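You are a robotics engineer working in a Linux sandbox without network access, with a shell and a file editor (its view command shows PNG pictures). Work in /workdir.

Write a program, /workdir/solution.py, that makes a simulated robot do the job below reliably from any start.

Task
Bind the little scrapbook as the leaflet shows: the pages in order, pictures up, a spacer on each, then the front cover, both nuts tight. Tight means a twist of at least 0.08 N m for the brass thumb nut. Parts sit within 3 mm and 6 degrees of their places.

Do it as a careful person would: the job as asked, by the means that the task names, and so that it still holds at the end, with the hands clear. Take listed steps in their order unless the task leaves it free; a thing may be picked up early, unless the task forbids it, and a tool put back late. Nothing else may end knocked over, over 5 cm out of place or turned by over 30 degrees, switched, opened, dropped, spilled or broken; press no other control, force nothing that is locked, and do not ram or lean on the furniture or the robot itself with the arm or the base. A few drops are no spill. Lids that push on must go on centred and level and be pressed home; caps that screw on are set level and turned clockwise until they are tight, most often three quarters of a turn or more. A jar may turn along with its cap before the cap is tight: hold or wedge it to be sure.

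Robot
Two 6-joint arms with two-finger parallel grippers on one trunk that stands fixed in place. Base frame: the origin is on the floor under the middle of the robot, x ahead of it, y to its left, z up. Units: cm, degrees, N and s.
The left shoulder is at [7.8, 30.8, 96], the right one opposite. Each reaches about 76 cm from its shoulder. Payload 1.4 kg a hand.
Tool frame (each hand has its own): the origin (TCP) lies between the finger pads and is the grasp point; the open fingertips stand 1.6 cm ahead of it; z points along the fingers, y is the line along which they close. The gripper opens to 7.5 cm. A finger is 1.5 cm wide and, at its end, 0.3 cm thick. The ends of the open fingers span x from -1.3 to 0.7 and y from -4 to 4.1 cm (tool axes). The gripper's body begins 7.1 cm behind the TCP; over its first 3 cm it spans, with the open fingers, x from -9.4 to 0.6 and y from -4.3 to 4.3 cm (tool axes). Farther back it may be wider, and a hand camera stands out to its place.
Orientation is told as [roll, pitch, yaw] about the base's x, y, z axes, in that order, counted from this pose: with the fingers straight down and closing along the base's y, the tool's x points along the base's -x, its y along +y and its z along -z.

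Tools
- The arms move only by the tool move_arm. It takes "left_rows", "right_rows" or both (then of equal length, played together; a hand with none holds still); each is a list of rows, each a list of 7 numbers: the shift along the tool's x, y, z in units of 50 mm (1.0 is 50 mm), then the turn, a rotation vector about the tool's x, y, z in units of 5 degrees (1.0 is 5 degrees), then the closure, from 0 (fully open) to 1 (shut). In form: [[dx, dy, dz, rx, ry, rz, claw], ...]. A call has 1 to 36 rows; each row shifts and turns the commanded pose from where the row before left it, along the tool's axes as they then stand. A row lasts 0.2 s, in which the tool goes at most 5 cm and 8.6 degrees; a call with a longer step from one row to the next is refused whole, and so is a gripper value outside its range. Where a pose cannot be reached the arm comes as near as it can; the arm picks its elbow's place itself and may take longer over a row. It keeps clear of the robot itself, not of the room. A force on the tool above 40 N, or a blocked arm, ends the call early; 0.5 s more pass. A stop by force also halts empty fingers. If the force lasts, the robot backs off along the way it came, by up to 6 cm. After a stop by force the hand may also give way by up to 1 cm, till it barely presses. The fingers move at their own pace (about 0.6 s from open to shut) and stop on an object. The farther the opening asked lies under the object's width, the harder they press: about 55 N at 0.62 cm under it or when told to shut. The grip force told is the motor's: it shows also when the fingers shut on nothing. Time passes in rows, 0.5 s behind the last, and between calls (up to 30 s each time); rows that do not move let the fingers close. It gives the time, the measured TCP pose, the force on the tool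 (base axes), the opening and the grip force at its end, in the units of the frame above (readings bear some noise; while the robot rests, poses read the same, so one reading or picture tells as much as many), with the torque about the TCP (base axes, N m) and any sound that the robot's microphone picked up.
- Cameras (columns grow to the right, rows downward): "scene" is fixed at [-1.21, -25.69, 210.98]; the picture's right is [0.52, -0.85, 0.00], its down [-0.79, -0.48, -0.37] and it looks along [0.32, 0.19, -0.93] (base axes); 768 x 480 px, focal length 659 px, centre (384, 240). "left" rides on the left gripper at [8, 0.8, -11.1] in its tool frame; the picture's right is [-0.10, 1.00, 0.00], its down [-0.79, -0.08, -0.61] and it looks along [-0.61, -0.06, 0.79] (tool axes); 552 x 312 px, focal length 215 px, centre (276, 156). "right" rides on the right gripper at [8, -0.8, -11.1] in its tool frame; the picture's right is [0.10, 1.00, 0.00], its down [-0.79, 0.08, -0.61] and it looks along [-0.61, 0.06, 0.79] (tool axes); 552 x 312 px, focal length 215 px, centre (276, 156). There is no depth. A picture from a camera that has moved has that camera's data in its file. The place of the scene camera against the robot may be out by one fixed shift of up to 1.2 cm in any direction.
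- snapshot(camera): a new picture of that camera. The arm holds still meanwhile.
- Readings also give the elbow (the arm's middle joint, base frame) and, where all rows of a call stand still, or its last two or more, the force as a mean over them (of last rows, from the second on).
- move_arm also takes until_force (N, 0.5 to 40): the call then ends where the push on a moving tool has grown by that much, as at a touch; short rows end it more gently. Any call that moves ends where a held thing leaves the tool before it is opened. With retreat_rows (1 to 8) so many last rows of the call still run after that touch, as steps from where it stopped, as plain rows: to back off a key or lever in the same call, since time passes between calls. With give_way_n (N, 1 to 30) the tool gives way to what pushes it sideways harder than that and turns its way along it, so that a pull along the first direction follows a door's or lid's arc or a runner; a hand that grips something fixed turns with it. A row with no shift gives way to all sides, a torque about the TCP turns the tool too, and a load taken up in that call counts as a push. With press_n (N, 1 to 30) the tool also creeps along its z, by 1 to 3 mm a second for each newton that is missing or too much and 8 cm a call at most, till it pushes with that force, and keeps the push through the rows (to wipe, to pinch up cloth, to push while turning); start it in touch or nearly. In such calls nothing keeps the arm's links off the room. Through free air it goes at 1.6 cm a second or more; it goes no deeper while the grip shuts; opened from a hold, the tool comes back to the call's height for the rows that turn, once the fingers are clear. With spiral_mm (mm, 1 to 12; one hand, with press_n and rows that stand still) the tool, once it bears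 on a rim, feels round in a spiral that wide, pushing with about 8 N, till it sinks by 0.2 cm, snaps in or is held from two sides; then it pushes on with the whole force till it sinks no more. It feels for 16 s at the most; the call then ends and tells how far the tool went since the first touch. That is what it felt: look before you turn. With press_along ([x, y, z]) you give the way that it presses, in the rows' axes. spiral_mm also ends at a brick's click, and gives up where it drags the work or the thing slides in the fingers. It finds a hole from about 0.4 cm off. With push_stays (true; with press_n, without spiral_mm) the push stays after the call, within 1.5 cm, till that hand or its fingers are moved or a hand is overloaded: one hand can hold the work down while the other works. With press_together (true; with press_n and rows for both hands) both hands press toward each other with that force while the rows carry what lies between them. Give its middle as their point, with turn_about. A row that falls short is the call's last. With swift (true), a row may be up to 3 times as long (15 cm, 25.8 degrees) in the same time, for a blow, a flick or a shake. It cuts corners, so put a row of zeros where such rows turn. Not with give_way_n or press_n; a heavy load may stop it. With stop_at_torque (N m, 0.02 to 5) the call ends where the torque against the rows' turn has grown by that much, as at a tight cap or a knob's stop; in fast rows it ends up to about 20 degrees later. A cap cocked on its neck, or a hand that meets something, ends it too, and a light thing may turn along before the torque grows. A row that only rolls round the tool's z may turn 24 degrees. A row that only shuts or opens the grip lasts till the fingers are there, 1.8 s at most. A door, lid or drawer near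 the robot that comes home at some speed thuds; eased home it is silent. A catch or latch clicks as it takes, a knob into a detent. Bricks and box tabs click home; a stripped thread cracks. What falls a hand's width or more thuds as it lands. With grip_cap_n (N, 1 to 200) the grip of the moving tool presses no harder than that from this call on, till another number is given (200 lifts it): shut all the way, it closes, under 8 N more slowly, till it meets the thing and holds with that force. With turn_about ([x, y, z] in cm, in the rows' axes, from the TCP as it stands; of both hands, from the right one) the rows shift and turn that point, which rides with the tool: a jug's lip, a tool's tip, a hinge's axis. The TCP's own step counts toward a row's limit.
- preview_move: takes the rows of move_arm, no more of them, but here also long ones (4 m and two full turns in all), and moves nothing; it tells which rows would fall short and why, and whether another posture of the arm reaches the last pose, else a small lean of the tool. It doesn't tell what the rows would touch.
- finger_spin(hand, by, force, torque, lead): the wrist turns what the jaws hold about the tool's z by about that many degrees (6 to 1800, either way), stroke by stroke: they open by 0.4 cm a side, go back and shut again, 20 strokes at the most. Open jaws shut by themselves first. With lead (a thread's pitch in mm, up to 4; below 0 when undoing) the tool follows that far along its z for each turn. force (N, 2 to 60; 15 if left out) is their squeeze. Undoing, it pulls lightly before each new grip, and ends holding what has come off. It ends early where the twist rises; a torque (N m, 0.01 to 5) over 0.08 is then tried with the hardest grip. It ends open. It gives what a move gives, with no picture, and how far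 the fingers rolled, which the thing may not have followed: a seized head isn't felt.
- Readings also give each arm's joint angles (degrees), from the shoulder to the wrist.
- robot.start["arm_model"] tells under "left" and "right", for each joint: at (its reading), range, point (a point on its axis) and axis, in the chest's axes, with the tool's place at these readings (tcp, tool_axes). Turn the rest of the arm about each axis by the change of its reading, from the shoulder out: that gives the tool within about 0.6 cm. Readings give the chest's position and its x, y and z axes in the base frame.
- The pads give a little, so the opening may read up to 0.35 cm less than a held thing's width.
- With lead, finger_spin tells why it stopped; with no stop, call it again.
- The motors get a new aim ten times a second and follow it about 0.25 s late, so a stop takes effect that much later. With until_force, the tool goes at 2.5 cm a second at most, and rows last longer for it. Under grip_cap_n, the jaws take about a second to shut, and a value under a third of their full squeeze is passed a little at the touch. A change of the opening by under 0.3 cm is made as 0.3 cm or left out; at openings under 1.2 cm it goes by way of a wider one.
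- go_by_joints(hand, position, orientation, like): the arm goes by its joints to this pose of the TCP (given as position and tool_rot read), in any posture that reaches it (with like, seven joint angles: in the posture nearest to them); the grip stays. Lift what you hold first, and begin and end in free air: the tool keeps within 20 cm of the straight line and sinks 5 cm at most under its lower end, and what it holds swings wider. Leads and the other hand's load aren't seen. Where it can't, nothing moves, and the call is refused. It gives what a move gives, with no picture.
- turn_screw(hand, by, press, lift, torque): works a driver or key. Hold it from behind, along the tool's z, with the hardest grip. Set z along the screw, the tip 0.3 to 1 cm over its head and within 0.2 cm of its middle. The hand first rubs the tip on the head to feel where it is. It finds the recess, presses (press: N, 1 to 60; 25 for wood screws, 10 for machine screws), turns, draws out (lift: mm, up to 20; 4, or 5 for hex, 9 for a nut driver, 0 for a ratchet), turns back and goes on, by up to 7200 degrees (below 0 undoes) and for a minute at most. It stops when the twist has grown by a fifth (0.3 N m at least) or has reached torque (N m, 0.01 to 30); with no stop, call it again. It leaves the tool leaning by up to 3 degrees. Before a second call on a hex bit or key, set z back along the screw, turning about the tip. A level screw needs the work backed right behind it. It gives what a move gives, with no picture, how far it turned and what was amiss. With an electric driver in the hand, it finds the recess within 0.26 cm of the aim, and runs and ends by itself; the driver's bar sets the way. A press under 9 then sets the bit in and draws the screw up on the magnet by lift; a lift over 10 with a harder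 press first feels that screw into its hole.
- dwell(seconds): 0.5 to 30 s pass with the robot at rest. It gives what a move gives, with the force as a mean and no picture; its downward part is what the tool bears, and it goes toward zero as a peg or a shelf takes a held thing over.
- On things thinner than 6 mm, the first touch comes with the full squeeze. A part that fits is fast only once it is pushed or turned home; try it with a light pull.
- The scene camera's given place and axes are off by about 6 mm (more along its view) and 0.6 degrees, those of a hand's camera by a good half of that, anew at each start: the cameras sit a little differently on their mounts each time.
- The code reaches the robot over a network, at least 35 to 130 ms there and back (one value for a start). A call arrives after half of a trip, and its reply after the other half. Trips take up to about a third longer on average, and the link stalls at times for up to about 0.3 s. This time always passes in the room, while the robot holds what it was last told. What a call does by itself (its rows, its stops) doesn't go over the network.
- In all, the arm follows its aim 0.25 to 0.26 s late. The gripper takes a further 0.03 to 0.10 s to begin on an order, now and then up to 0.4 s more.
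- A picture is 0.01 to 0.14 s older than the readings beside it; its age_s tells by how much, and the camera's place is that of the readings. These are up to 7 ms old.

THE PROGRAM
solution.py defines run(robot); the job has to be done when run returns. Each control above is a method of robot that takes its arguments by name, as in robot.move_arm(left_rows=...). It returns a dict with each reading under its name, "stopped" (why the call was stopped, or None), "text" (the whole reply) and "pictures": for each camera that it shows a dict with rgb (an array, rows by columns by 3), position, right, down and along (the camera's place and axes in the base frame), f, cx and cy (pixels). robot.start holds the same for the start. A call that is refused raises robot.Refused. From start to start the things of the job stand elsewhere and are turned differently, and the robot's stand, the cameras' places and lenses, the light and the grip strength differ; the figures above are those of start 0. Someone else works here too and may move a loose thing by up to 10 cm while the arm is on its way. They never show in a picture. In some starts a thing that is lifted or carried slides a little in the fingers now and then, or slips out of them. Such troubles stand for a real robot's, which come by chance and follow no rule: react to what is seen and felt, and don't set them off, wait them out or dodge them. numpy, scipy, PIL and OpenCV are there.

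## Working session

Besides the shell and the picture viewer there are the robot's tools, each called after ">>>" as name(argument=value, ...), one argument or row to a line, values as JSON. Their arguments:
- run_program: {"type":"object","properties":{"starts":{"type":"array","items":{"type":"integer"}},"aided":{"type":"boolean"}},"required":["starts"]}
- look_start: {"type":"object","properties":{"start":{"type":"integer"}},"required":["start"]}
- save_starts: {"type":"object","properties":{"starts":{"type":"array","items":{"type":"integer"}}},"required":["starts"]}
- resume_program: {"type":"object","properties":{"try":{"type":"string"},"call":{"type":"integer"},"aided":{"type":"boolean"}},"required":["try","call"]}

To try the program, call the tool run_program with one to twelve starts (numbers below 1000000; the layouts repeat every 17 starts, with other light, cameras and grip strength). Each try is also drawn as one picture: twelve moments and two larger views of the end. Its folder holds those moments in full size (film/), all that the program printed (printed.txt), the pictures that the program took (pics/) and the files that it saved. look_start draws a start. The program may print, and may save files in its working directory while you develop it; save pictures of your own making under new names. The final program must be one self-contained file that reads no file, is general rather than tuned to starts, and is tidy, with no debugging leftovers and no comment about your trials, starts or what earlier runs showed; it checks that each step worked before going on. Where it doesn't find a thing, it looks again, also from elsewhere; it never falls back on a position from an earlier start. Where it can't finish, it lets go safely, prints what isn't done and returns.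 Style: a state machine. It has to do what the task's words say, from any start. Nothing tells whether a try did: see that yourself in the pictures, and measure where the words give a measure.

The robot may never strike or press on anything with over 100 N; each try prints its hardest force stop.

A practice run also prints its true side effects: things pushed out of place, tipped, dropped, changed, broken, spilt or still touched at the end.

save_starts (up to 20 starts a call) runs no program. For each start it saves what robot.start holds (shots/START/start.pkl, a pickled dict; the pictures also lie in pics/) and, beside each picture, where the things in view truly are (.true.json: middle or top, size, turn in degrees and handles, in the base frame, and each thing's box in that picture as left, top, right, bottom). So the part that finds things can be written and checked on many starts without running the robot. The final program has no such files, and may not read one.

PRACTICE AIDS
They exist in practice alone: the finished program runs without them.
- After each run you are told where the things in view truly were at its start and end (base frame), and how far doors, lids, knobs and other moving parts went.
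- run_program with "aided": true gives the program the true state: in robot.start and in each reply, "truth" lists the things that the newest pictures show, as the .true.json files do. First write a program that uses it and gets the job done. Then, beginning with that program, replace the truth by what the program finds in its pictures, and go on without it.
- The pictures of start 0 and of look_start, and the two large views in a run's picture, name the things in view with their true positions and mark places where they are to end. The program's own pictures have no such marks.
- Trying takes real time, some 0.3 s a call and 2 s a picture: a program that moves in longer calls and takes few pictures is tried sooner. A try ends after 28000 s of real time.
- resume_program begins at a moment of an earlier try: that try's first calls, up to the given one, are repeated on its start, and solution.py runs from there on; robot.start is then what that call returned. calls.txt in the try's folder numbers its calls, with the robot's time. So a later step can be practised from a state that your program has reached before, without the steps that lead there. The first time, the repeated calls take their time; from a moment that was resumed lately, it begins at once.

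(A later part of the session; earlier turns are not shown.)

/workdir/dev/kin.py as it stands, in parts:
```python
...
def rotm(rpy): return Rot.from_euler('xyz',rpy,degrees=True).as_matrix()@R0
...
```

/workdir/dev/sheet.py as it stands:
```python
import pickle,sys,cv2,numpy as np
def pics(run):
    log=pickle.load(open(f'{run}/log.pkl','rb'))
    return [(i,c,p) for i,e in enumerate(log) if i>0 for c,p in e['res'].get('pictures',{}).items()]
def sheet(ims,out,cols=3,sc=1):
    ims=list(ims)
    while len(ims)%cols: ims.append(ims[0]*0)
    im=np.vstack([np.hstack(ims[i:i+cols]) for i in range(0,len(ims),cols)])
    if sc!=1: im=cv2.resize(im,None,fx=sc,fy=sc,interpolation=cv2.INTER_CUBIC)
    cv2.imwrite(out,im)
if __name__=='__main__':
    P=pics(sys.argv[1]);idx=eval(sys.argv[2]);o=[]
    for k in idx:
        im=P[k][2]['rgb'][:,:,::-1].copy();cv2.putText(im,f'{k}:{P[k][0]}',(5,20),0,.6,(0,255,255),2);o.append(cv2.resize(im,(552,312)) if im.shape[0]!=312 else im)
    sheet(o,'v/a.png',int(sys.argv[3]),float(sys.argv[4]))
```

View /workdir/v/a.png

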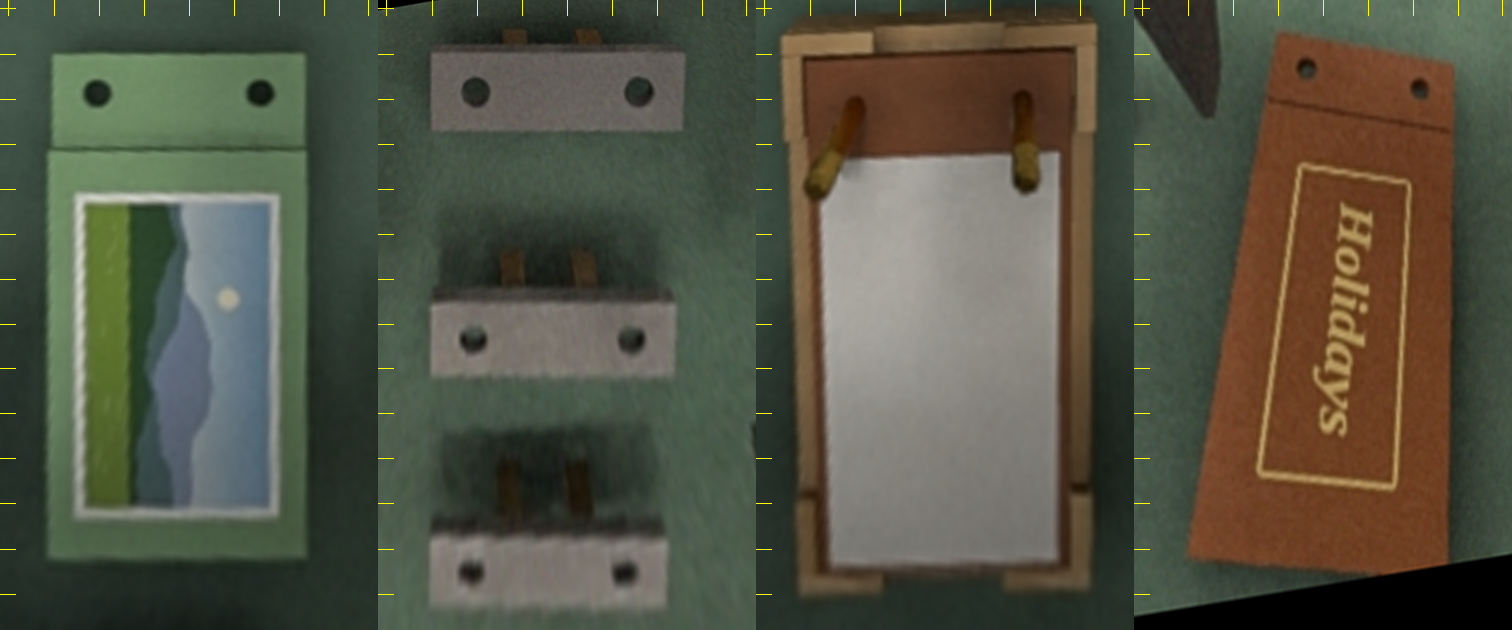

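```bash
cd /workdir; python3 -c "
import sys;sys.path.insert(0,'dev')
from sheet import *
from kin import *
o=[]
for i,c in [(0,'left'),(3,'left'),(11,'left'),(14,'left')]:
    s=pickle.load(open(f'shots/{i}/start.pkl','rb'));p=s['pictures'][c]
    R=rotm(s[c+'_tool_rot']);t=np.array(s[c+'_position'])
    print(R.T@(p['position']-t),[np.round(R.T@p[k],3) for k in ('right','down','along')])
    im=p['rgb'][100:280,110:460,::-1];im=(255*(im/255.)**.6).astype('uint8');S=2.4
    im=cv2.resize(im,None,fx=S,fy=S,interpolation=cv2.INTER_CUBIC)
    for sg in (-1,1):
      for X in [(0.7,3.75,1.6),(-1.3,3.75,1.6),(0.7,4.05,1.6),(0.7,3.75,-7.1),(0.7,3.75,0),(-9.4,3.75,-7.1)]:
        d=R@(np.array(X)*[1,sg,1])+t-p['position'];z=d@p['along']
        u=p['cx']+p['f']*(d@p['right'])/z;v=p['cy']+p['f']*(d@p['down'])/z
        cv2.circle(im,(int((u-110)*S),int((v-100)*S)),2,(0,0,255),-1)
    o.append(im)
sheet(o,'v/a.png',2)
s=pickle.load(open(f'shots/0/start.pkl','rb'));c='right';p=s['pictures'][c];R=rotm(s[c+'_tool_rot']);t=np.array(s[c+'_position'])
print(R.T@(p['position']-t),[np.round(R.T@p[k],3) for k in ('right','down','along')])
"
```

```text
[  8.06124919   0.7887192  -10.97961218] [array([-0.099,  0.995, -0.   ]), array([-0.786, -0.078, -0.614]), array([-0.611, -0.06 ,  0.79 ])]
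[  8.04589985   0.75264599 -11.00863386] [array([-0.098,  0.995, -0.001]), array([-0.787, -0.078, -0.612]), array([-0.609, -0.059,  0.791])]
[  7.92213086   0.78788367 -10.85660085] [array([-0.096,  0.995, -0.   ]), array([-0.787, -0.076, -0.613]), array([-0.61 , -0.059,  0.79 ])]
[  8.0231292    0.78410842 -11.03458526] [array([-0.097,  0.995,  0.002]), array([-0.788, -0.076, -0.611]), array([-0.608, -0.06 ,  0.791])]
[  8.02735738  -0.69485084 -11.10036557] [array([ 0.097,  0.995, -0.001]), array([-0.786,  0.076, -0.613]), array([-0.61,  0.06,  0.79])]
```

View /workdir/v/a.png

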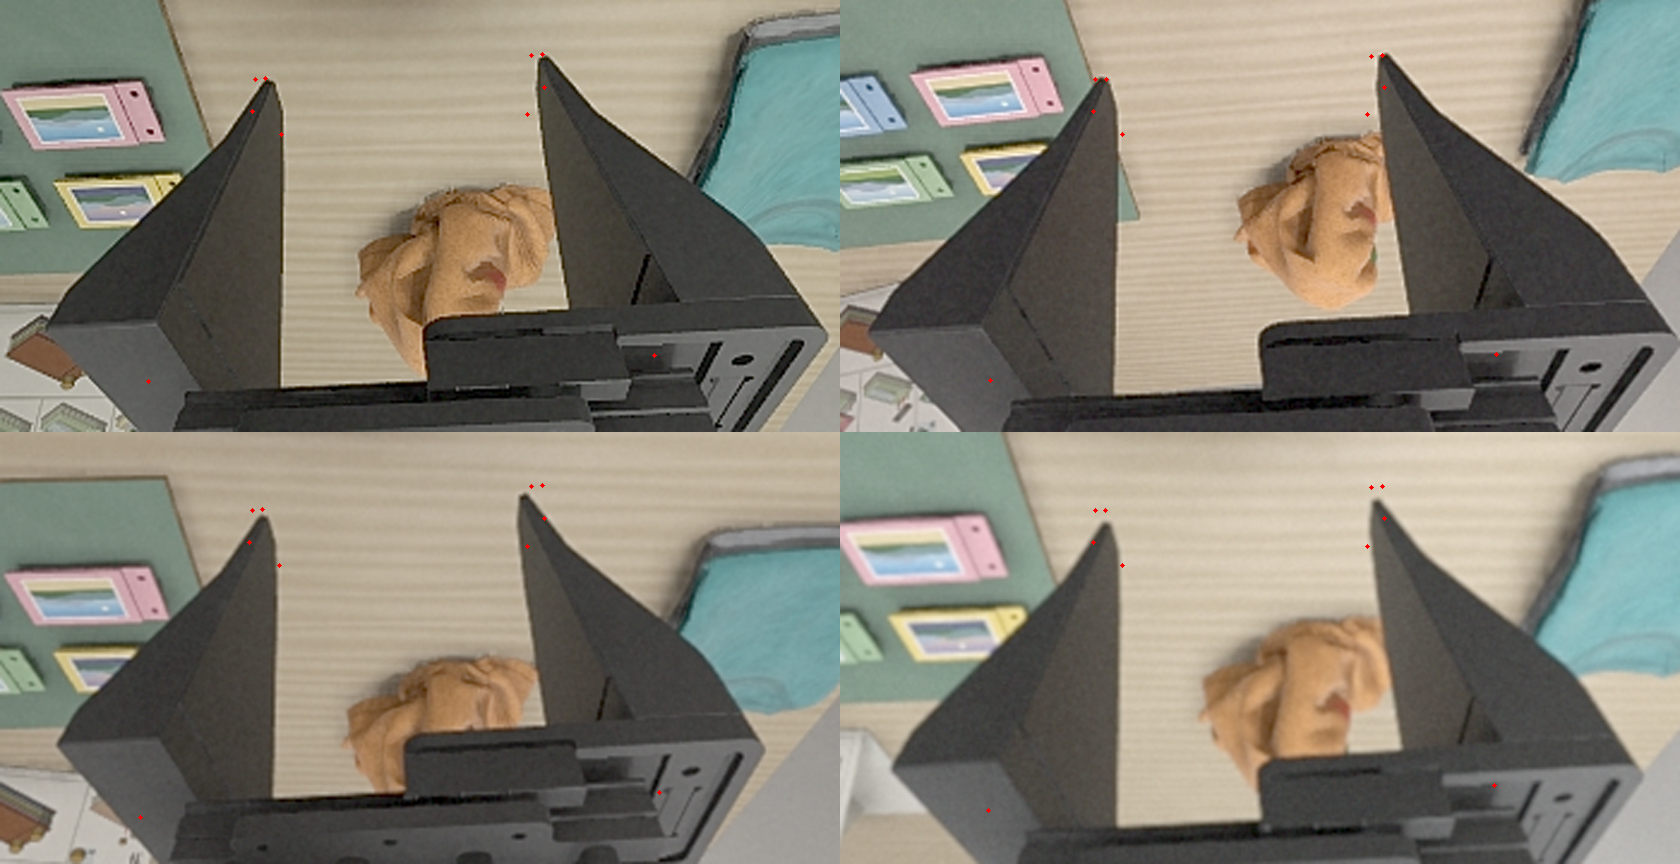

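```bash
cd /workdir; mkdir -p src; cat > src/a_geom.py <<'EOF'
import cv2
import numpy as np
from scipy.ndimage import gaussian_filter1d
from scipy.spatial.transform import Rotation

# ---------------------------------------------------------------- geometry

X, Y, Z = np.eye(3)
FINGERS_DOWN = np.diag([-1.0, 1.0, -1.0])


def turn(axis, degrees):
    return Rotation.from_rotvec(np.radians(degrees) * np.asarray(axis, float)).as_matrix()


def pose(rot=np.eye(3), at=(0, 0, 0)):
    matrix = np.eye(4)
    matrix[:3, :3], matrix[:3, 3] = rot, at
    return matrix


def inv(matrix):
    return pose(matrix[:3, :3].T, -matrix[:3, :3].T @ matrix[:3, 3])


def apply(matrix, points):
    return np.asarray(points, float) @ matrix[:3, :3].T + matrix[:3, 3]


def nudge(matrix, change):
    """The pose shifted by change[:3] and turned by change[3:] (radians) about its origin."""
    return pose(Rotation.from_rotvec(change[3:]).as_matrix() @ matrix[:3, :3], matrix[:3, 3] + change[:3])


def change_between(start, end):
    """The change that nudges start into end."""
    return np.r_[end[:3, 3] - start[:3, 3], Rotation.from_matrix(end[:3, :3] @ start[:3, :3].T).as_rotvec()]


def about(point, rot):
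    """The motion that turns space about a point."""
    return pose(rot, point - rot @ point)


def heading(matrix):
    return np.degrees(np.arctan2(matrix[1, 0], matrix[0, 0]))


def tilt(matrix):
    return np.degrees(np.arccos(np.clip(matrix[2, 2], -1, 1)))


def unit(vectors):
    return vectors / np.maximum(np.linalg.norm(vectors, axis=-1, keepdims=True), 1e-9)


def spread(shift, degrees):
    """Six standard deviations of a pose, from one or three for its place and its turn."""
    return np.r_[np.broadcast_to(shift, 3), np.radians(np.broadcast_to(degrees, 3))]
EOF
cat > dev/vis0.py <<'EOF'
exec(open('/workdir/src/a_geom.py').read())
UNKNOWN=(np.nan,)*3
class Solid:
    def __init__(self, normals, offsets, colour, holes=(), prints=(), shade=0.6):
        self.normals, self.offsets = np.array(normals, float), np.array(offsets, float)
        self.colour, self.holes, self.prints, self.shade = np.array(colour, float), holes, prints, shade
    def span(self, origin, rays):
        rate = rays @ self.normals.T
        rate[rate == 0] = 1e-12
        reach = (self.offsets - self.normals @ origin) / rate
        entries = np.where(rate < 0, reach, -np.inf)
        return entries.max(1), np.where(rate > 0, reach, np.inf).min(1), entries.argmax(1)
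    def cast(self, origin, rays):
        near, far, face = self.span(origin, rays)
        hit = (near < far) & (near > 0)
        top = np.abs(self.normals[face, 2]) > 0.5
        entry, leave = origin + near[:, None] * rays, origin + far[:, None] * rays
        colour = np.tile(self.colour, (len(rays), 1))
        for (x0, x1, y0, y1), ink in self.prints:
            colour[top & (entry[:, 0] > x0) & (entry[:, 0] < x1) & (entry[:, 1] > y0) & (entry[:, 1] < y1)] = ink
        for x, y, radius in self.holes:
            inside = top & (np.hypot(entry[:, 0] - x, entry[:, 1] - y) < radius)
            hit &= ~(inside & (np.hypot(leave[:, 0] - x, leave[:, 1] - y) < radius))
            top &= ~inside
        colour[~top] *= self.shade
        return np.where(hit, near, np.inf), colour
def block(x0,x1,y0,y1,z0,z1,colour,**more):
    return Solid(np.r_[np.eye(3),-np.eye(3)],[x1,y1,z1,-x0,-y0,-z0],colour,**more)
def rod(x,y,radius,z0,z1,colour,**more):
    a=np.linspace(0,2*np.pi,16,endpoint=False);n=np.c_[np.cos(a),np.sin(a),0*a]
    return Solid(np.r_[n,[Z,-Z]],np.r_[n@[x,y,0]+radius,z1,-z0],colour,**more)
def line(a,b,n):
    a,b=np.array(a,float),np.array(b,float);t=(np.arange(n)[:,None]+.5)/n
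    return np.c_[a+t*(b-a),np.tile(unit(b-a),(n,1))]
def outline(x0,x1,y0,y1,z,nx,ny):
    return np.r_[line((x0,y0,z),(x1,y0,z),nx),line((x1,y0,z),(x1,y1,z),ny),line((x1,y1,z),(x0,y1,z),nx),line((x0,y1,z),(x0,y0,z),ny)]
def ring(x,y,z,r,n):
    a=np.linspace(0,2*np.pi,n,endpoint=False)
    return np.c_[x+r*np.cos(a),y+r*np.sin(a),z+0*a,-np.sin(a),np.cos(a),0*a]
class Body:
    def __init__(self,name,solids,edges,bounds,rods=()):
        self.name,self.solids,self.fixed_edges,self.rods=name,solids,np.vstack(edges),rods
        self.bounds=block(*bounds,UNKNOWN);self.pose=np.eye(4)
    def edges(self,eye):
        eye=apply(inv(self.pose),eye);edges=[self.fixed_edges]
        for x,y,radius,z0,z1,n in self.rods:
            to=np.array([eye[0]-x,eye[1]-y,0]);d=np.linalg.norm(to);to/=d
            c=min(radius/d,1)
            for s in (-1,1):
                foot=np.array([x,y,0])+radius*(c*to+s*np.sqrt(1-c*c)*np.cross(Z,to))
                edges.append(line(foot+z0*Z,foot+z1*Z,n))
        e=np.vstack(edges)
        return apply(self.pose,e[:,:3]),e[:,3:]@self.pose[:3,:3].T
def cast(bodies,eye,rays):
    depth=np.full(len(rays),np.inf);colour=np.full((len(rays),3),np.nan);owner=np.full(len(rays),-1)
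    for k,b in enumerate(bodies):
        o,r=apply(inv(b.pose),eye),rays@b.pose[:3,:3]
        near,far,_=b.bounds.span(o,r);idx=np.flatnonzero((near<far)&(far>0))
        if len(idx)==0: continue
        for s in b.solids:
            d,c=s.cast(o,r[idx]);m=d<depth[idx];j=idx[m]
            depth[j],colour[j],owner[j]=d[m],c[m],k
    return depth,colour,owner
class View:
    def __init__(self,p):
        self.rgb=p['rgb'].astype(np.float32);self.f=p['f'];self.c=np.array([p['cx'],p['cy']])-.5
        self.told=pose(Rotation.from_matrix(np.c_[p['right'],p['down'],p['along']]).as_matrix(),p['position']);self.pose=self.told.copy()
        self.gain=np.ones(3);self.size=np.array(self.rgb.shape[1::-1])
    @property
    def eye(self): return self.pose[:3,3]
    def project(self,P):
        q=apply(inv(self.pose),P);return self.c+self.f*q[...,:2]/np.maximum(q[...,2:],1e-3),q[...,2]
    def rays(self,uv):
        uv=uv.reshape(-1,2);return np.c_[(uv-self.c)/self.f,np.ones(len(uv))]@self.pose[:3,:3].T
    def sample(self,uv):
        uv=uv.astype(np.float32);return cv2.remap(self.rgb,uv[...,0],uv[...,1],cv2.INTER_CUBIC,borderMode=cv2.BORDER_REPLICATE)
OFF=np.arange(-3.75,4,.5)
def measure(view,bodies,wanted,reach):
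    P,T,who,num=[],[],[],[]
    for b in wanted:
        p,t=b.edges(view.eye);P.append(p);T.append(t);who.append(np.full(len(p),bodies.index(b)));num.append(np.arange(len(p)))
    P,T,who,num=map(np.concatenate,(P,T,who,num))
    uv,z=view.project(P);tan=view.project(P+.01*T)[0]-uv
    ok=(z>2)&(uv>4).all(1)&(uv<view.size-5).all(1)
    ok[ok]=cast(bodies,view.eye,view.rays(uv[ok]))[0]>z[ok]-.12
    P,uv,tan,who,num=P[ok],uv[ok],unit(tan[ok]),who[ok],num[ok];n=len(P)
    if n==0: return None
    nor=tan@[[0,1],[-1,0]]
    _,col,own=cast(bodies,view.eye,view.rays(uv[:,None]+OFF[:,None]*nor[:,None]))
    col=col.reshape(n,-1,3)*view.gain;own=own.reshape(n,-1)
    step=np.diff(col,axis=1);mine=own==who[:,None]
    void=np.isnan(step).any(2)|(~mine[:,1:]&~mine[:,:-1]&(np.abs(step).sum(2)>0))
    step[void]=0
    w=np.clip(1-3*gaussian_filter1d(void*1.,1.5,axis=1,mode='constant')*1.6,0,1)*np.exp(-.5*((OFF[1:]-.25)/2.6)**2)
    tm=gaussian_filter1d(step,1.6,axis=1,mode='constant')
    k=int(2*reach);off=np.arange(-3.75-k/2,4+k/2,.5)
    pts=uv[:,None]+off[:,None]*nor[:,None]
    obs=sum(view.sample(pts+s*tan[:,None]) for s in (-.8,0,.8))/3
    obs=gaussian_filter1d(np.diff(obs,axis=1),.8,axis=1)
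    win=np.lib.stride_tricks.sliding_window_view(obs,15,axis=1)
    dot=np.einsum('nsck,nkc,nk->ns',win,tm,w);eo=np.einsum('nsck,nk->ns',win*win,w);et=np.einsum('nkc,nk->n',tm*tm,w)
    ncc=dot/np.sqrt((eo+.05*et[:,None]+1e-6)*(et[:,None]+1e-6))
    sh=np.arange(-k,k+1)/2
    best=np.clip((ncc-.15*(sh/reach)**2).argmax(1),1,2*k-1);i=np.arange(n)
    a,b,c=ncc[i,best-1],ncc[i,best],ncc[i,best+1]
    shift=sh[best]+.5*np.clip(.5*(a-c)/np.minimum(a-2*b+c,-1e-6),-1,1)
    contrast=np.linalg.norm(step[:,7],axis=1)
    usable=(contrast>12*view.gain.mean())&(w[:,7]>.5)
    strength=np.clip(np.sqrt(eo[i,best])/12,0,1)
    wt=np.clip((b-.6)/.25,0,1)*strength
    u=usable
    return dict(P=P[u],nor=nor[u],target=(uv+shift[:,None]*nor)[u],w=wt[u],who=who[u],num=num[u],ncc=b[u],shift=shift[u])
def jac(view,P,nor,origin):
    q=apply(inv(view.pose),P)
    g=view.f/q[:,2:]*np.c_[nor,-(nor*q[:,:2]).sum(1)/q[:,2]]@view.pose[:3,:3].T
    return np.c_[g,np.cross(P-origin,g)]
def fit_camera(view,bodies,wanted,reaches,sig):
    prior=view.pose.copy()
    for reach in reaches:
        m=measure(view,bodies,wanted,reach)
        for it in range(6):
            r=((m['target']-view.project(m['P'])[0])*m['nor']).sum(1)
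            s=max(.4,reach*.5*.6**it);w=m['w']/(1+(r/s)**2)**2/.5**2
            J=-jac(view,m['P'],m['nor'],view.eye)
            H=J.T@(J*w[:,None])+np.diag(sig**-2.);g=J.T@(w*r)+change_between(view.pose,prior)/sig**2
            view.pose=nudge(view.pose,np.linalg.solve(H,g))
    m['r']=r;m['H']=H
    return m
def render(view,bodies,s=1):
    W,H=view.size;uv=np.stack(np.meshgrid(np.arange(0,W,s),np.arange(0,H,s)),-1).astype(float)
    d,c,o=cast(bodies,view.eye,view.rays(uv));return c.reshape(*uv.shape[:2],3),o.reshape(uv.shape[:2])
def draw(view,m,S=3,box=None):
    im=cv2.resize(np.clip(view.rgb[:,:,::-1]*1.3,0,255).astype('uint8'),None,fx=S,fy=S,interpolation=cv2.INTER_CUBIC)
    uv=view.project(m['P'])[0]
    for u,w,r in zip(uv,m['w'],m['r']):
        cv2.circle(im,tuple(np.round(((u+.5)*S-.5)*8).astype(int)),8,(255,0,0) if w<.1 else (0,255,0) if abs(r)<.5 else (0,0,255),-1,cv2.LINE_AA,3)
    return im if box is None else im[box[1]*S:box[3]*S,box[0]*S:box[2]*S]
# ---- models
C=dict(board=(58,84,68),table=(125,106,84),blue=(78,112,150),yellow=(170,145,60),green=(105,140,98),pink=(175,115,130),spacer=(112,106,106),cover=(115,68,45),white=(165,165,163),wood=(135,105,68),brass=(85,62,18),gold=(190,160,90),finger=(42,40,42))
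D=dict(hx=1.8,hr=.315,pe=.85,pw=2.8,ps=-1.05,pt=.25,pb=.5,pl=-10.35,fx=2.25,f0=-9.4,f1=-2.1,fw=.2,sw=2.8,sl=.85,st=.25,
       ce=1.0,cw=2.9,cl=-10.5,ct=.4,gx=1.65,g0=-9.2,g1=-2.4,gw=.1,gl=-1.05,wx=2.6,w0=-10.3,w1=-1.3,kx=3.4,k1=1.5,k0=-11.0,kz=.3,ks=.45,kl=2.1,pr=.225,ph=3.5,nr=.8,nh=1.0,bw=15,bl=38,bt=.4)
def holes(D): return [(s*D['hx'],0,D['hr']) for s in (-1,1)]
def rims(D,z): return [ring(x,y,z,r,12) for x,y,r in holes(D)]
def page(name,D):
    c=C[name];w=D['pw'];fx,f0,f1,fw=D['fx'],D['f0'],D['f1'],D['fw']
    return Body(name,[block(-w,w,D['ps'],D['pe'],0,D['pt'],c,holes=holes(D)),block(-w,w,D['pl'],D['ps'],0,D['pb'],c,prints=[((-fx,fx,f0,f1),C['white']),((-fx+fw,fx-fw,f0+fw,f1-fw),UNKNOWN)])],
        [outline(-w,w,D['ps'],D['pe'],D['pt'],12,4),outline(-w,w,D['pl'],D['ps'],D['pb'],12,18),outline(-fx,fx,f0,f1,D['pb'],10,16),*rims(D,D['pt'])],(-3,3,-11,1,0,.6))
def spacer(D):
    w,l=D['sw'],D['sl']
    return Body('spacer',[block(-w,w,-l,l,0,D['st'],C['spacer'],holes=holes(D))],[outline(-w,w,-l,l,D['st'],16,5),*rims(D,D['st'])],(-3,3,-1,1,0,.4))
def front(D):
    w=D['cw'];gx,g0,g1,gw=D['gx'],D['g0'],D['g1'],D['gw'];t=D['ct']
    return Body('front',[block(-w,w,D['cl'],D['ce'],0,t,C['cover'],holes=holes(D),prints=[((-gx,gx,g0,g1),C['gold']),((-gx+gw,gx-gw,g0+gw,g1-gw),C['cover']),((-w,w,D['gl']-.03,D['gl']+.03),np.array(C['cover'])*.5)])],
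        [outline(-w,w,D['cl'],D['ce'],t,12,22),outline(-gx,gx,g0,g1,t,8,14),line((-w,D['gl']+.03,t),(w,D['gl']+.03,t),10),*rims(D,t)],(-3.1,3.1,-11,1.2,0,.5))
def back(D):
    w=D['cw'];t=D['bt'];kx,k0,k1,kz,ks,kl=[D[k] for k in 'kx k0 k1 kz ks kl'.split()]
    S=[block(-w,w,D['cl'],D['ce'],0,t,C['cover'],prints=[((-D['wx'],D['wx'],D['w0'],D['w1']),C['white'])]),block(-kx,kx,k0,k1,-1,0,np.array(C['wood'])*.85)]
    E=[outline(-w,w,D['cl'],D['ce'],t,12,22),outline(-D['wx'],D['wx'],D['w0'],D['w1'],t,12,18),outline(-kx,kx,k0,k1,0,14,24)]
    for sx in (-1,1):
        for y,sy in ((k1,-1),(k0,1)):
            for lx,ly in ((kl,ks),(ks,kl)):
                b=(*sorted((sx*kx,sx*(kx-lx))),*sorted((y,y+sy*ly)))
                S.append(block(*b,0,kz,C['wood']));E.append(outline(*b,kz,4 if lx>1 else 1,4 if ly>1 else 1))
        S.append(rod(sx*D['hx'],0,D['pr'],t,D['ph']-.05,C['brass'],shade=1));E.append(ring(sx*D['hx'],0,D['ph']-.05,D['pr'],8))
    return Body('back',S,E,(-3.6,3.6,-11.3,1.8,-1,3.7),rods=[(s*D['hx'],0,D['pr'],t+.2,D['ph']-.2,8) for s in (-1,1)])
def nut(D):
    r,h=D['nr'],D['nh']
    return Body('nut',[rod(0,0,r,0,h,C['brass'],shade=.9)],[ring(0,0,h,r,20),ring(0,0,0,r,20)],(-1,1,-1,1,0,1.2),rods=[(0,0,r,.1,h-.1,3)])
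def board(D):
    w,l=D['bw'],D['bl']
    return Body('board',[block(-w,w,-l,l,-.9,0,C['wood'],prints=[((-w,w,-l,l),C['board'])]),block(-200,200,-200,200,-2,-.9,C['table'])],[outline(-w,w,-l,l,0,30,76)],(-200,200,-200,200,-2,0))
def finger(side):
    n=unit(np.array([[0,-side,0],[0,side,.42],[1,0,0],[-1,0,.9],[0,0,1]],float))
    pts=np.array([[0,-side*.15,0],[0,side*.7,1.6],[1.,0,0],[-1.6,0,1.6],[0,0,1.9]])
    return Body('finger',[Solid(np.r_[n,[-Z]],np.r_[(n*pts).sum(1),12],UNKNOWN)],[np.zeros((0,6))],(-15,2,-8,8,-12,2))
def gripper(tool,width):
    o=[]
    for s in (-1,1):
        f=finger(s);f.pose=tool@pose(at=(0,s*width/2,0));o.append(f)
    b=Body('palm',[block(-10,1.2,-7,7,-10,-5.2,UNKNOWN)],[np.zeros((0,6))],(-10,1.2,-7,7,-10,-5.2));b.pose=tool
    return o+[b]
def world(bx,by,D):
    B=[]
    def add(b,x,y,z): b.pose=pose(at=(bx+x,by+y,z));B.append(b)
    add(board(D),0,0,74.4);add(back(D),2.5,4.7,75.4)
    for n,x,y in (('blue',-5,15),('green',4.2,15),('pink',-5,29.5),('yellow',4.2,29.5)): add(page(n,D),x,y+4.75,75.4)
    add(front(D),4.2,-16.55+4.75,75.4)
    for k in range(4): add(spacer(D),-5.5,-13.5-5.5*k,75.4)
    return B
def coarse(view,bodies,s=4,rolls=(-4,-2,0,2,4),R=10):
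    c,o=render(view,bodies,s);mask=~np.isnan(c).any(2)
    obs=cv2.resize(view.rgb,c.shape[1::-1],interpolation=cv2.INTER_AREA)
    def feat(a):
        l=np.log(a+5);return np.dstack([l[...,0]-l[...,1],l[...,2]-l[...,1],.4*l.mean(2)]).astype(np.float32)
    fo=feat(obs);fc=np.nan_to_num(feat(c));best=(9,)
    H,W=mask.shape
    for roll in rolls:
        M=cv2.getRotationMatrix2D((W/2,H/2),roll,1)
        for dx in range(-R,R+1):
            for dy in range(-R,R+1):
                A=M.copy();A[:,2]+=dx,dy
                f=cv2.warpAffine(fo,A,(W,H),flags=cv2.WARP_INVERSE_MAP|cv2.INTER_NEAREST,borderMode=cv2.BORDER_REPLICATE)
                d=(f-fc)[mask];d-=d.mean(0);e=np.minimum((d*d).sum(1),.08).mean()
                if e<best[0]: best=(e,roll,dx,dy)
    _,roll,dx,dy=best
    view.pose=view.pose@pose(Rotation.from_rotvec([dy*s/view.f*.85,-dx*s/view.f*.75,np.radians(roll)]).as_matrix())
    return best
def set_gain(view,bodies):
    c,o=render(view,bodies,4);obs=view.rgb[::4,::4];m=~np.isnan(c).any(2)
    view.gain=np.median(obs[m]/c[m],axis=0)
R0=FINGERS_DOWN
def toolpose(r,h): return pose(Rotation.from_euler('xyz',r[h+'_tool_rot'],degrees=True).as_matrix()@R0,r[h+'_position'])
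def shots(run):
    import pickle
    log=pickle.load(open(f'{run}/log.pkl','rb'));last=None;o=[]
    for i,e in enumerate(log):
        if 'left_position' in e['res']: last=e['res']
        if i:
            for c,p in e['res'].get('pictures',{}).items(): o.append((i,c,p,last))
    return o
EOF
cat > dev/t1.py <<'EOF'
import sys;sys.path.insert(0,'/workdir/dev')
from vis0 import *
from sheet import sheet
import time,pickle
np.set_printoptions(precision=2,suppress=True,linewidth=150)
W=world(37,5,D);ims=[];out=[]
for k,(i,c,p,r) in enumerate(shots('runs/005_start12')):
    v=View(p);T=toolpose(r,c);mount=inv(v.told)@T;t0=time.time()
    B=lambda: W+gripper(v.pose@mount,r[c+'_width'])
    b=coarse(v,B());set_gain(v,B());t1=time.time()
    for rs in ([12,8],[5,3],[2,2]): m=fit_camera(v,B(),W,rs,spread(1.5,4))
    d=change_between(T,v.pose@mount);good=(m['w']>.1)
    print(k,c,b[1:],v.gain,d[:3],np.degrees(d[3:]),len(good),good.sum(),'%.2f'%np.median(abs(m['r'][good])),'%.1f %.1f'%(t1-t0,time.time()-t1))
    ims.append(draw(v,m,2,(100,0,460,230)));out.append(v.pose)
pickle.dump(out,open('dev/poses005.pkl','wb'))
sheet([ims[k] for k in (0,6,7,10,13,22)],'v/a.png',2)
EOF
python3 dev/t1.py
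```

```text
0 left (-4, 4, -10) [0.9  0.91 0.95] [-1.33 -1.8   2.91] [ 2.12  3.47 -1.9 ] 352 60 0.08 0.7 0.1
1 left (0, -1, -5) [1.05 0.99 1.02] [ 0.42 -1.83  0.3 ] [ 2.4   1.92 -1.73] 402 186 0.17 0.7 0.2
2 left (-4, 10, -10) [0.54 0.74 0.85] [-2.4  -1.15  1.12] [-11.24   5.87  -2.77] 389 51 0.21 0.7 0.2
3 left (-2, 0, -1) [1.1  1.06 1.09] [ 0.26 -0.23  0.24] [ 1.38  2.72 -1.64] 361 313 0.28 0.7 0.1
4 left (-2, -2, -10) [1.   0.98 1.01] [ 0.6  -2.97  0.26] [ 3.16  1.24 -1.61] 382 129 0.20 0.7 0.2
5 left (0, -2, -4) [1.01 0.98 1.  ] [ 0.66 -1.11  0.23] [ 3.08  1.15 -1.42] 328 153 0.24 0.7 0.2
6 left (-4, -1, 2) [0.97 0.9  0.93] [ 0.35  0.75 -0.03] [ 3.48  1.22 -1.35] 386 357 0.20 0.7 0.2
7 left (-2, 0, 2) [0.9  0.85 0.87] [ 0.24  0.68 -0.34] [ 3.26  1.34 -1.23] 566 517 0.17 0.7 0.3
8 left (0, -1, 0) [0.9  0.83 0.85] [ 0.5  -0.3  -0.22] [ 0.68  1.18 -0.46] 497 205 0.41 0.7 0.2
9 left (4, 1, 0) [1.01 0.94 0.99] [0.39 0.57 0.05] [ 2.91  1.37 -1.98] 551 514 0.24 0.7 0.2
10 left (4, -2, 0) [0.95 0.93 0.95] [ 0.09  0.64 -0.16] [ 3.33  1.88 -1.44] 535 492 0.21 0.7 0.2
11 left (-4, -2, -10) [0.87 0.87 0.9 ] [-0.11 -1.42 -0.72] [-12.85  -2.6    0.35] 519 114 0.33 0.7 0.2
12 left (-2, 0, 2) [1.   0.93 0.96] [ 0.25  0.74 -0.09] [ 3.27  1.39 -1.48] 427 416 0.20 0.7 0.2
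13 right (4, 0, -10) [0.9  0.8  0.78] [-0.03  1.33  3.03] [ 8.09  7.74 -1.84] 240 14 1.17 0.7 0.1
14 right (4, 0, 1) [1.14 1.   0.99] [ 0.19 -0.86 -0.05] [-1.26  1.58  3.6 ] 300 292 0.16 0.7 0.1
15 right (0, -1, 1) [1.09 0.95 0.96] [ 0.12 -0.57 -0.26] [-0.68 -0.48  3.31] 425 421 0.16 0.7 0.2
16 right (-4, -1, 1) [1.4  1.21 1.23] [ 0.47 -0.8  -0.01] [-0.81  1.13  3.5 ] 381 366 0.13 0.7 0.1
17 right (4, -1, -10) [1.34 1.19 1.21] [0.71 1.24 1.46] [12.06  6.44 -2.28] 305 27 0.26 0.7 0.1
18 right (-4, -2, -2) [1.33 1.24 1.25] [-0.25 -0.13  0.25] [0.37 1.42 3.81] 316 312 0.17 0.7 0.1
19 right (-2, 2, 0) [1.31 1.2  1.2 ] [-0.36  0.38  0.14] [0.81 1.55 3.66] 176 173 0.14 0.7 0.1
20 right (-4, 0, -1) [1.29 1.15 1.15] [-0.2  -0.25  0.16] [0.18 1.26 3.32] 326 297 0.13 0.7 0.1
21 right (-4, 1, 1) [1.16 1.   1.  ] [-0.29 -0.78 -0.33] [-2.15  1.95  3.33] 615 583 0.16 0.7 0.2
22 right (-2, 1, -1) [1.03 0.93 0.92] [ 0.63  4.43 -0.51] [-1.94 -0.48  3.01] 555 170 0.20 0.7 0.2
```

View /workdir/v/a.png

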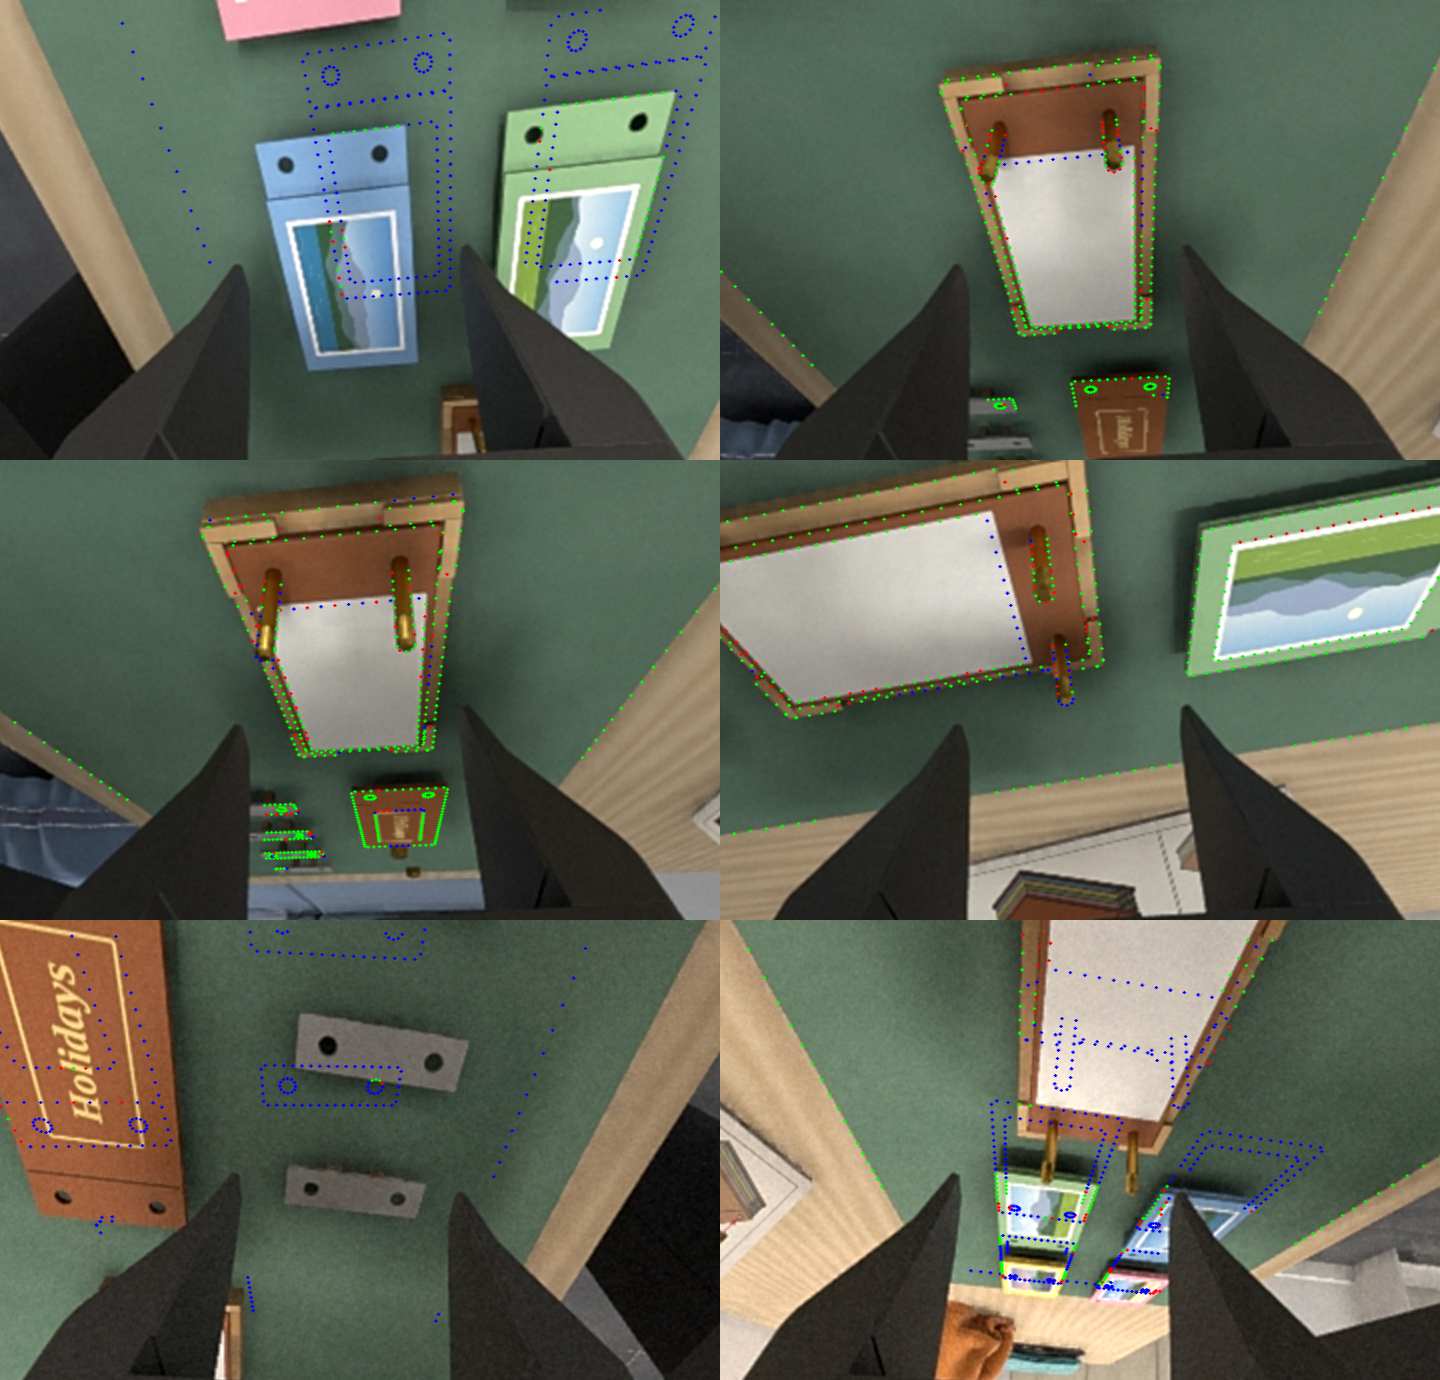

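```bash
cd /workdir; cat > dev/t2.py <<'EOF'
import sys;sys.path.insert(0,'/workdir/dev')
from vis0 import *
from sheet import sheet
import time,pickle
np.set_printoptions(precision=2,suppress=True,linewidth=150)
D.update(w1=-1.1,bx=2.5,by=4.7,py=4.75,fy=4.75)
def world(bx,by,D):
    B=[]
    def add(b,x,y,z): b.pose=pose(at=(bx+x,by+y,z));B.append(b)
    add(board(D),0,0,74.4);add(back(D),D['bx'],D['by'],75.4)
    for n,x,y in (('blue',-5,15),('green',4.2,15),('pink',-5,29.5),('yellow',4.2,29.5)): add(page(n,D),x,y+D['py'],75.4)
    add(front(D),4.2,-16.55+D['fy'],75.4)
    for k in range(4): add(spacer(D),-5.5,-13.5-5.5*k,75.4)
    return B
W=world(37,5,D);V=[];corr={'left':np.zeros(6),'right':np.zeros(6)}
for k,(i,c,p,r) in enumerate(shots('runs/005_start12')):
    v=View(p);T=toolpose(r,c);v.mount=inv(v.told)@T;v.T=T;v.w=r[c+'_width'];v.r=r;v.h=c
    v.pose=nudge(T,corr[c])@inv(v.mount)
    B=lambda: W+gripper(v.pose@v.mount,v.w)
    set_gain(v,B())
    for rs in ([14,12,10,8],[5,3],[2,2]): m=fit_camera(v,B(),W,rs,spread(1.5,4))
    corr[c]=change_between(T,v.pose@v.mount);V.append(v)
keys=[k for k in D if k not in ('nr','nh','pb','bt')]
for rnd,reach in enumerate([4,4,3,2,2,2]):
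    W=world(37,5,D);Wd=[world(37,5,{**D,k:D[k]+.01}) for k in keys];n=len(keys)
    H=np.eye(n)/.2**2;g=np.zeros(n);rs=[]
    for v in V:
        B=W+gripper(v.pose@v.mount,v.w);set_gain(v,B)
        m=fit_camera(v,B,W,[reach],spread(1.5,4));v.m=m
        Jc=-jac(v,m['P'],m['nor'],v.eye);Jp=np.zeros((len(Jc),n))
        for j,w in enumerate(Wd):
            P=np.zeros_like(m['P'])
            for b in set(m['who']): s=m['who']==b;P[s]=w[b].edges(v.eye)[0][m['num'][s]]
            Jp[:,j]=(Jc[:,:3]*-(P-m['P'])).sum(1)/.01
        w=m['w']/(1+(m['r']/max(.5,reach/2.5))**2)**2/.25
        A=Jc.T@(Jc*w[:,None])+np.eye(6);Bm=Jc.T@(Jp*w[:,None]);K=np.linalg.solve(A,Bm)
        H+=Jp.T@(Jp*w[:,None])-Bm.T@K;g+=Jp.T@(w*m['r'])-K.T@(Jc.T@(w*m['r']));rs.append(m['r'][m['w']>.1])
    d=np.linalg.solve(H,g)
    for k,x in zip(keys,d): D[k]+=x
    print(np.median(abs(np.concatenate(rs))))
print({k:round(float(x),3) for k,x in D.items()})
for k,v in enumerate(V):
    d=change_between(v.T,v.pose@v.mount);m=v.m;good=m['w']>.1
    print(k,v.h,d[:3],np.degrees(d[3:]),len(good),good.sum(),'%.2f'%np.median(abs(m['r'][good])))
pickle.dump([(v.h,v.r,v.told,v.pose,v.m['H']) for v in V],open('dev/poses005.pkl','wb'))
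sheet([draw(V[k],V[k].m,3,(160,0,400,190)) for k in (0,7,13,22)],'v/a.png',2)
EOF
python3 dev/t2.py
```

```text
0.19543262906575545
0.10905344409118252
0.10336428210570994
0.10098765240623339
0.10053992365999688
0.09991110512950266
{'hx': 1.8, 'hr': 0.301, 'pe': 0.902, 'pw': 2.809, 'ps': -1.201, 'pt': 0.171, 'pb': 0.5, 'pl': -10.315, 'fx': 2.223, 'f0': -9.378, 'f1': -2.138, 'fw': 0.198, 'sw': 2.794, 'sl': 0.851, 'st': 0.285, 'ce': 0.98, 'cw': 2.892, 'cl': -10.496, 'ct': 0.401, 'gx': 1.644, 'g0': -9.141, 'g1': -2.651, 'gw': 0.098, 'gl': -1.113, 'wx': 2.627, 'w0': -10.238, 'w1': -1.09, 'kx': 3.405, 'k1': 1.496, 'k0': -11.008, 'kz': 0.296, 'ks': 0.435, 'kl': 2.141, 'pr': 0.239, 'ph': 3.406, 'nr': 0.8, 'nh': 1.0, 'bw': 14.945, 'bl': 37.971, 'bt': 0.4, 'bx': 2.501, 'by': 4.682, 'py': 4.68, 'fy': 4.751}
0 left [0.43 0.58 0.29] [ 2.58  1.86 -1.52] 330 330 0.06
1 left [0.4  0.17 0.25] [ 2.2   1.93 -1.73] 364 364 0.07
2 left [ 0.15 -0.15  0.17] [ 1.17  2.84 -1.7 ] 345 345 0.05
3 left [ 0.25 -0.26  0.2 ] [ 1.22  2.73 -1.75] 364 364 0.09
4 left [0.59 0.64 0.21] [ 2.95  1.23 -1.62] 364 354 0.09
5 left [0.66 0.77 0.18] [ 3.08  1.17 -1.55] 311 286 0.11
6 left [ 0.35  0.72 -0.07] [ 3.41  1.24 -1.36] 381 369 0.11
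7 left [ 0.25  0.64 -0.38] [ 3.17  1.39 -1.24] 566 529 0.11
8 left [ 0.46  0.9  -0.26] [ 3.1   1.05 -0.99] 562 527 0.12
9 left [0.37 0.56 0.03] [ 2.77  1.27 -1.94] 548 534 0.10
10 left [ 0.1   0.63 -0.2 ] [ 3.22  1.81 -1.51] 536 517 0.11
11 left [0.67 0.72 0.18] [ 2.87  1.14 -1.38] 420 413 0.10
12 left [ 0.26  0.69 -0.15] [ 3.18  1.45 -1.48] 427 420 0.10
13 right [ 0.46 -0.99  0.04] [-1.24  1.41  3.37] 257 256 0.11
14 right [ 0.21 -0.86 -0.03] [-1.25  1.77  3.58] 301 295 0.13
15 right [ 0.12 -0.57 -0.22] [-0.67 -0.29  3.34] 424 418 0.15
16 right [ 0.49 -0.81 -0.04] [-0.73  1.41  3.47] 381 376 0.09
17 right [ 0.08 -0.37 -0.01] [0.02 1.84 3.59] 155 155 0.10
18 right [-0.23 -0.13  0.22] [0.41 1.72 3.75] 318 317 0.13
19 right [-0.32  0.4   0.13] [1.01 1.83 3.86] 177 174 0.07
20 right [-0.21 -0.24  0.15] [0.18 1.26 3.44] 326 306 0.07
21 right [-0.28 -0.78 -0.3 ] [-2.2   2.09  3.34] 618 587 0.13
22 right [ 0.61 -1.27 -0.54] [-2.   -0.48  2.96] 558 523 0.13
```

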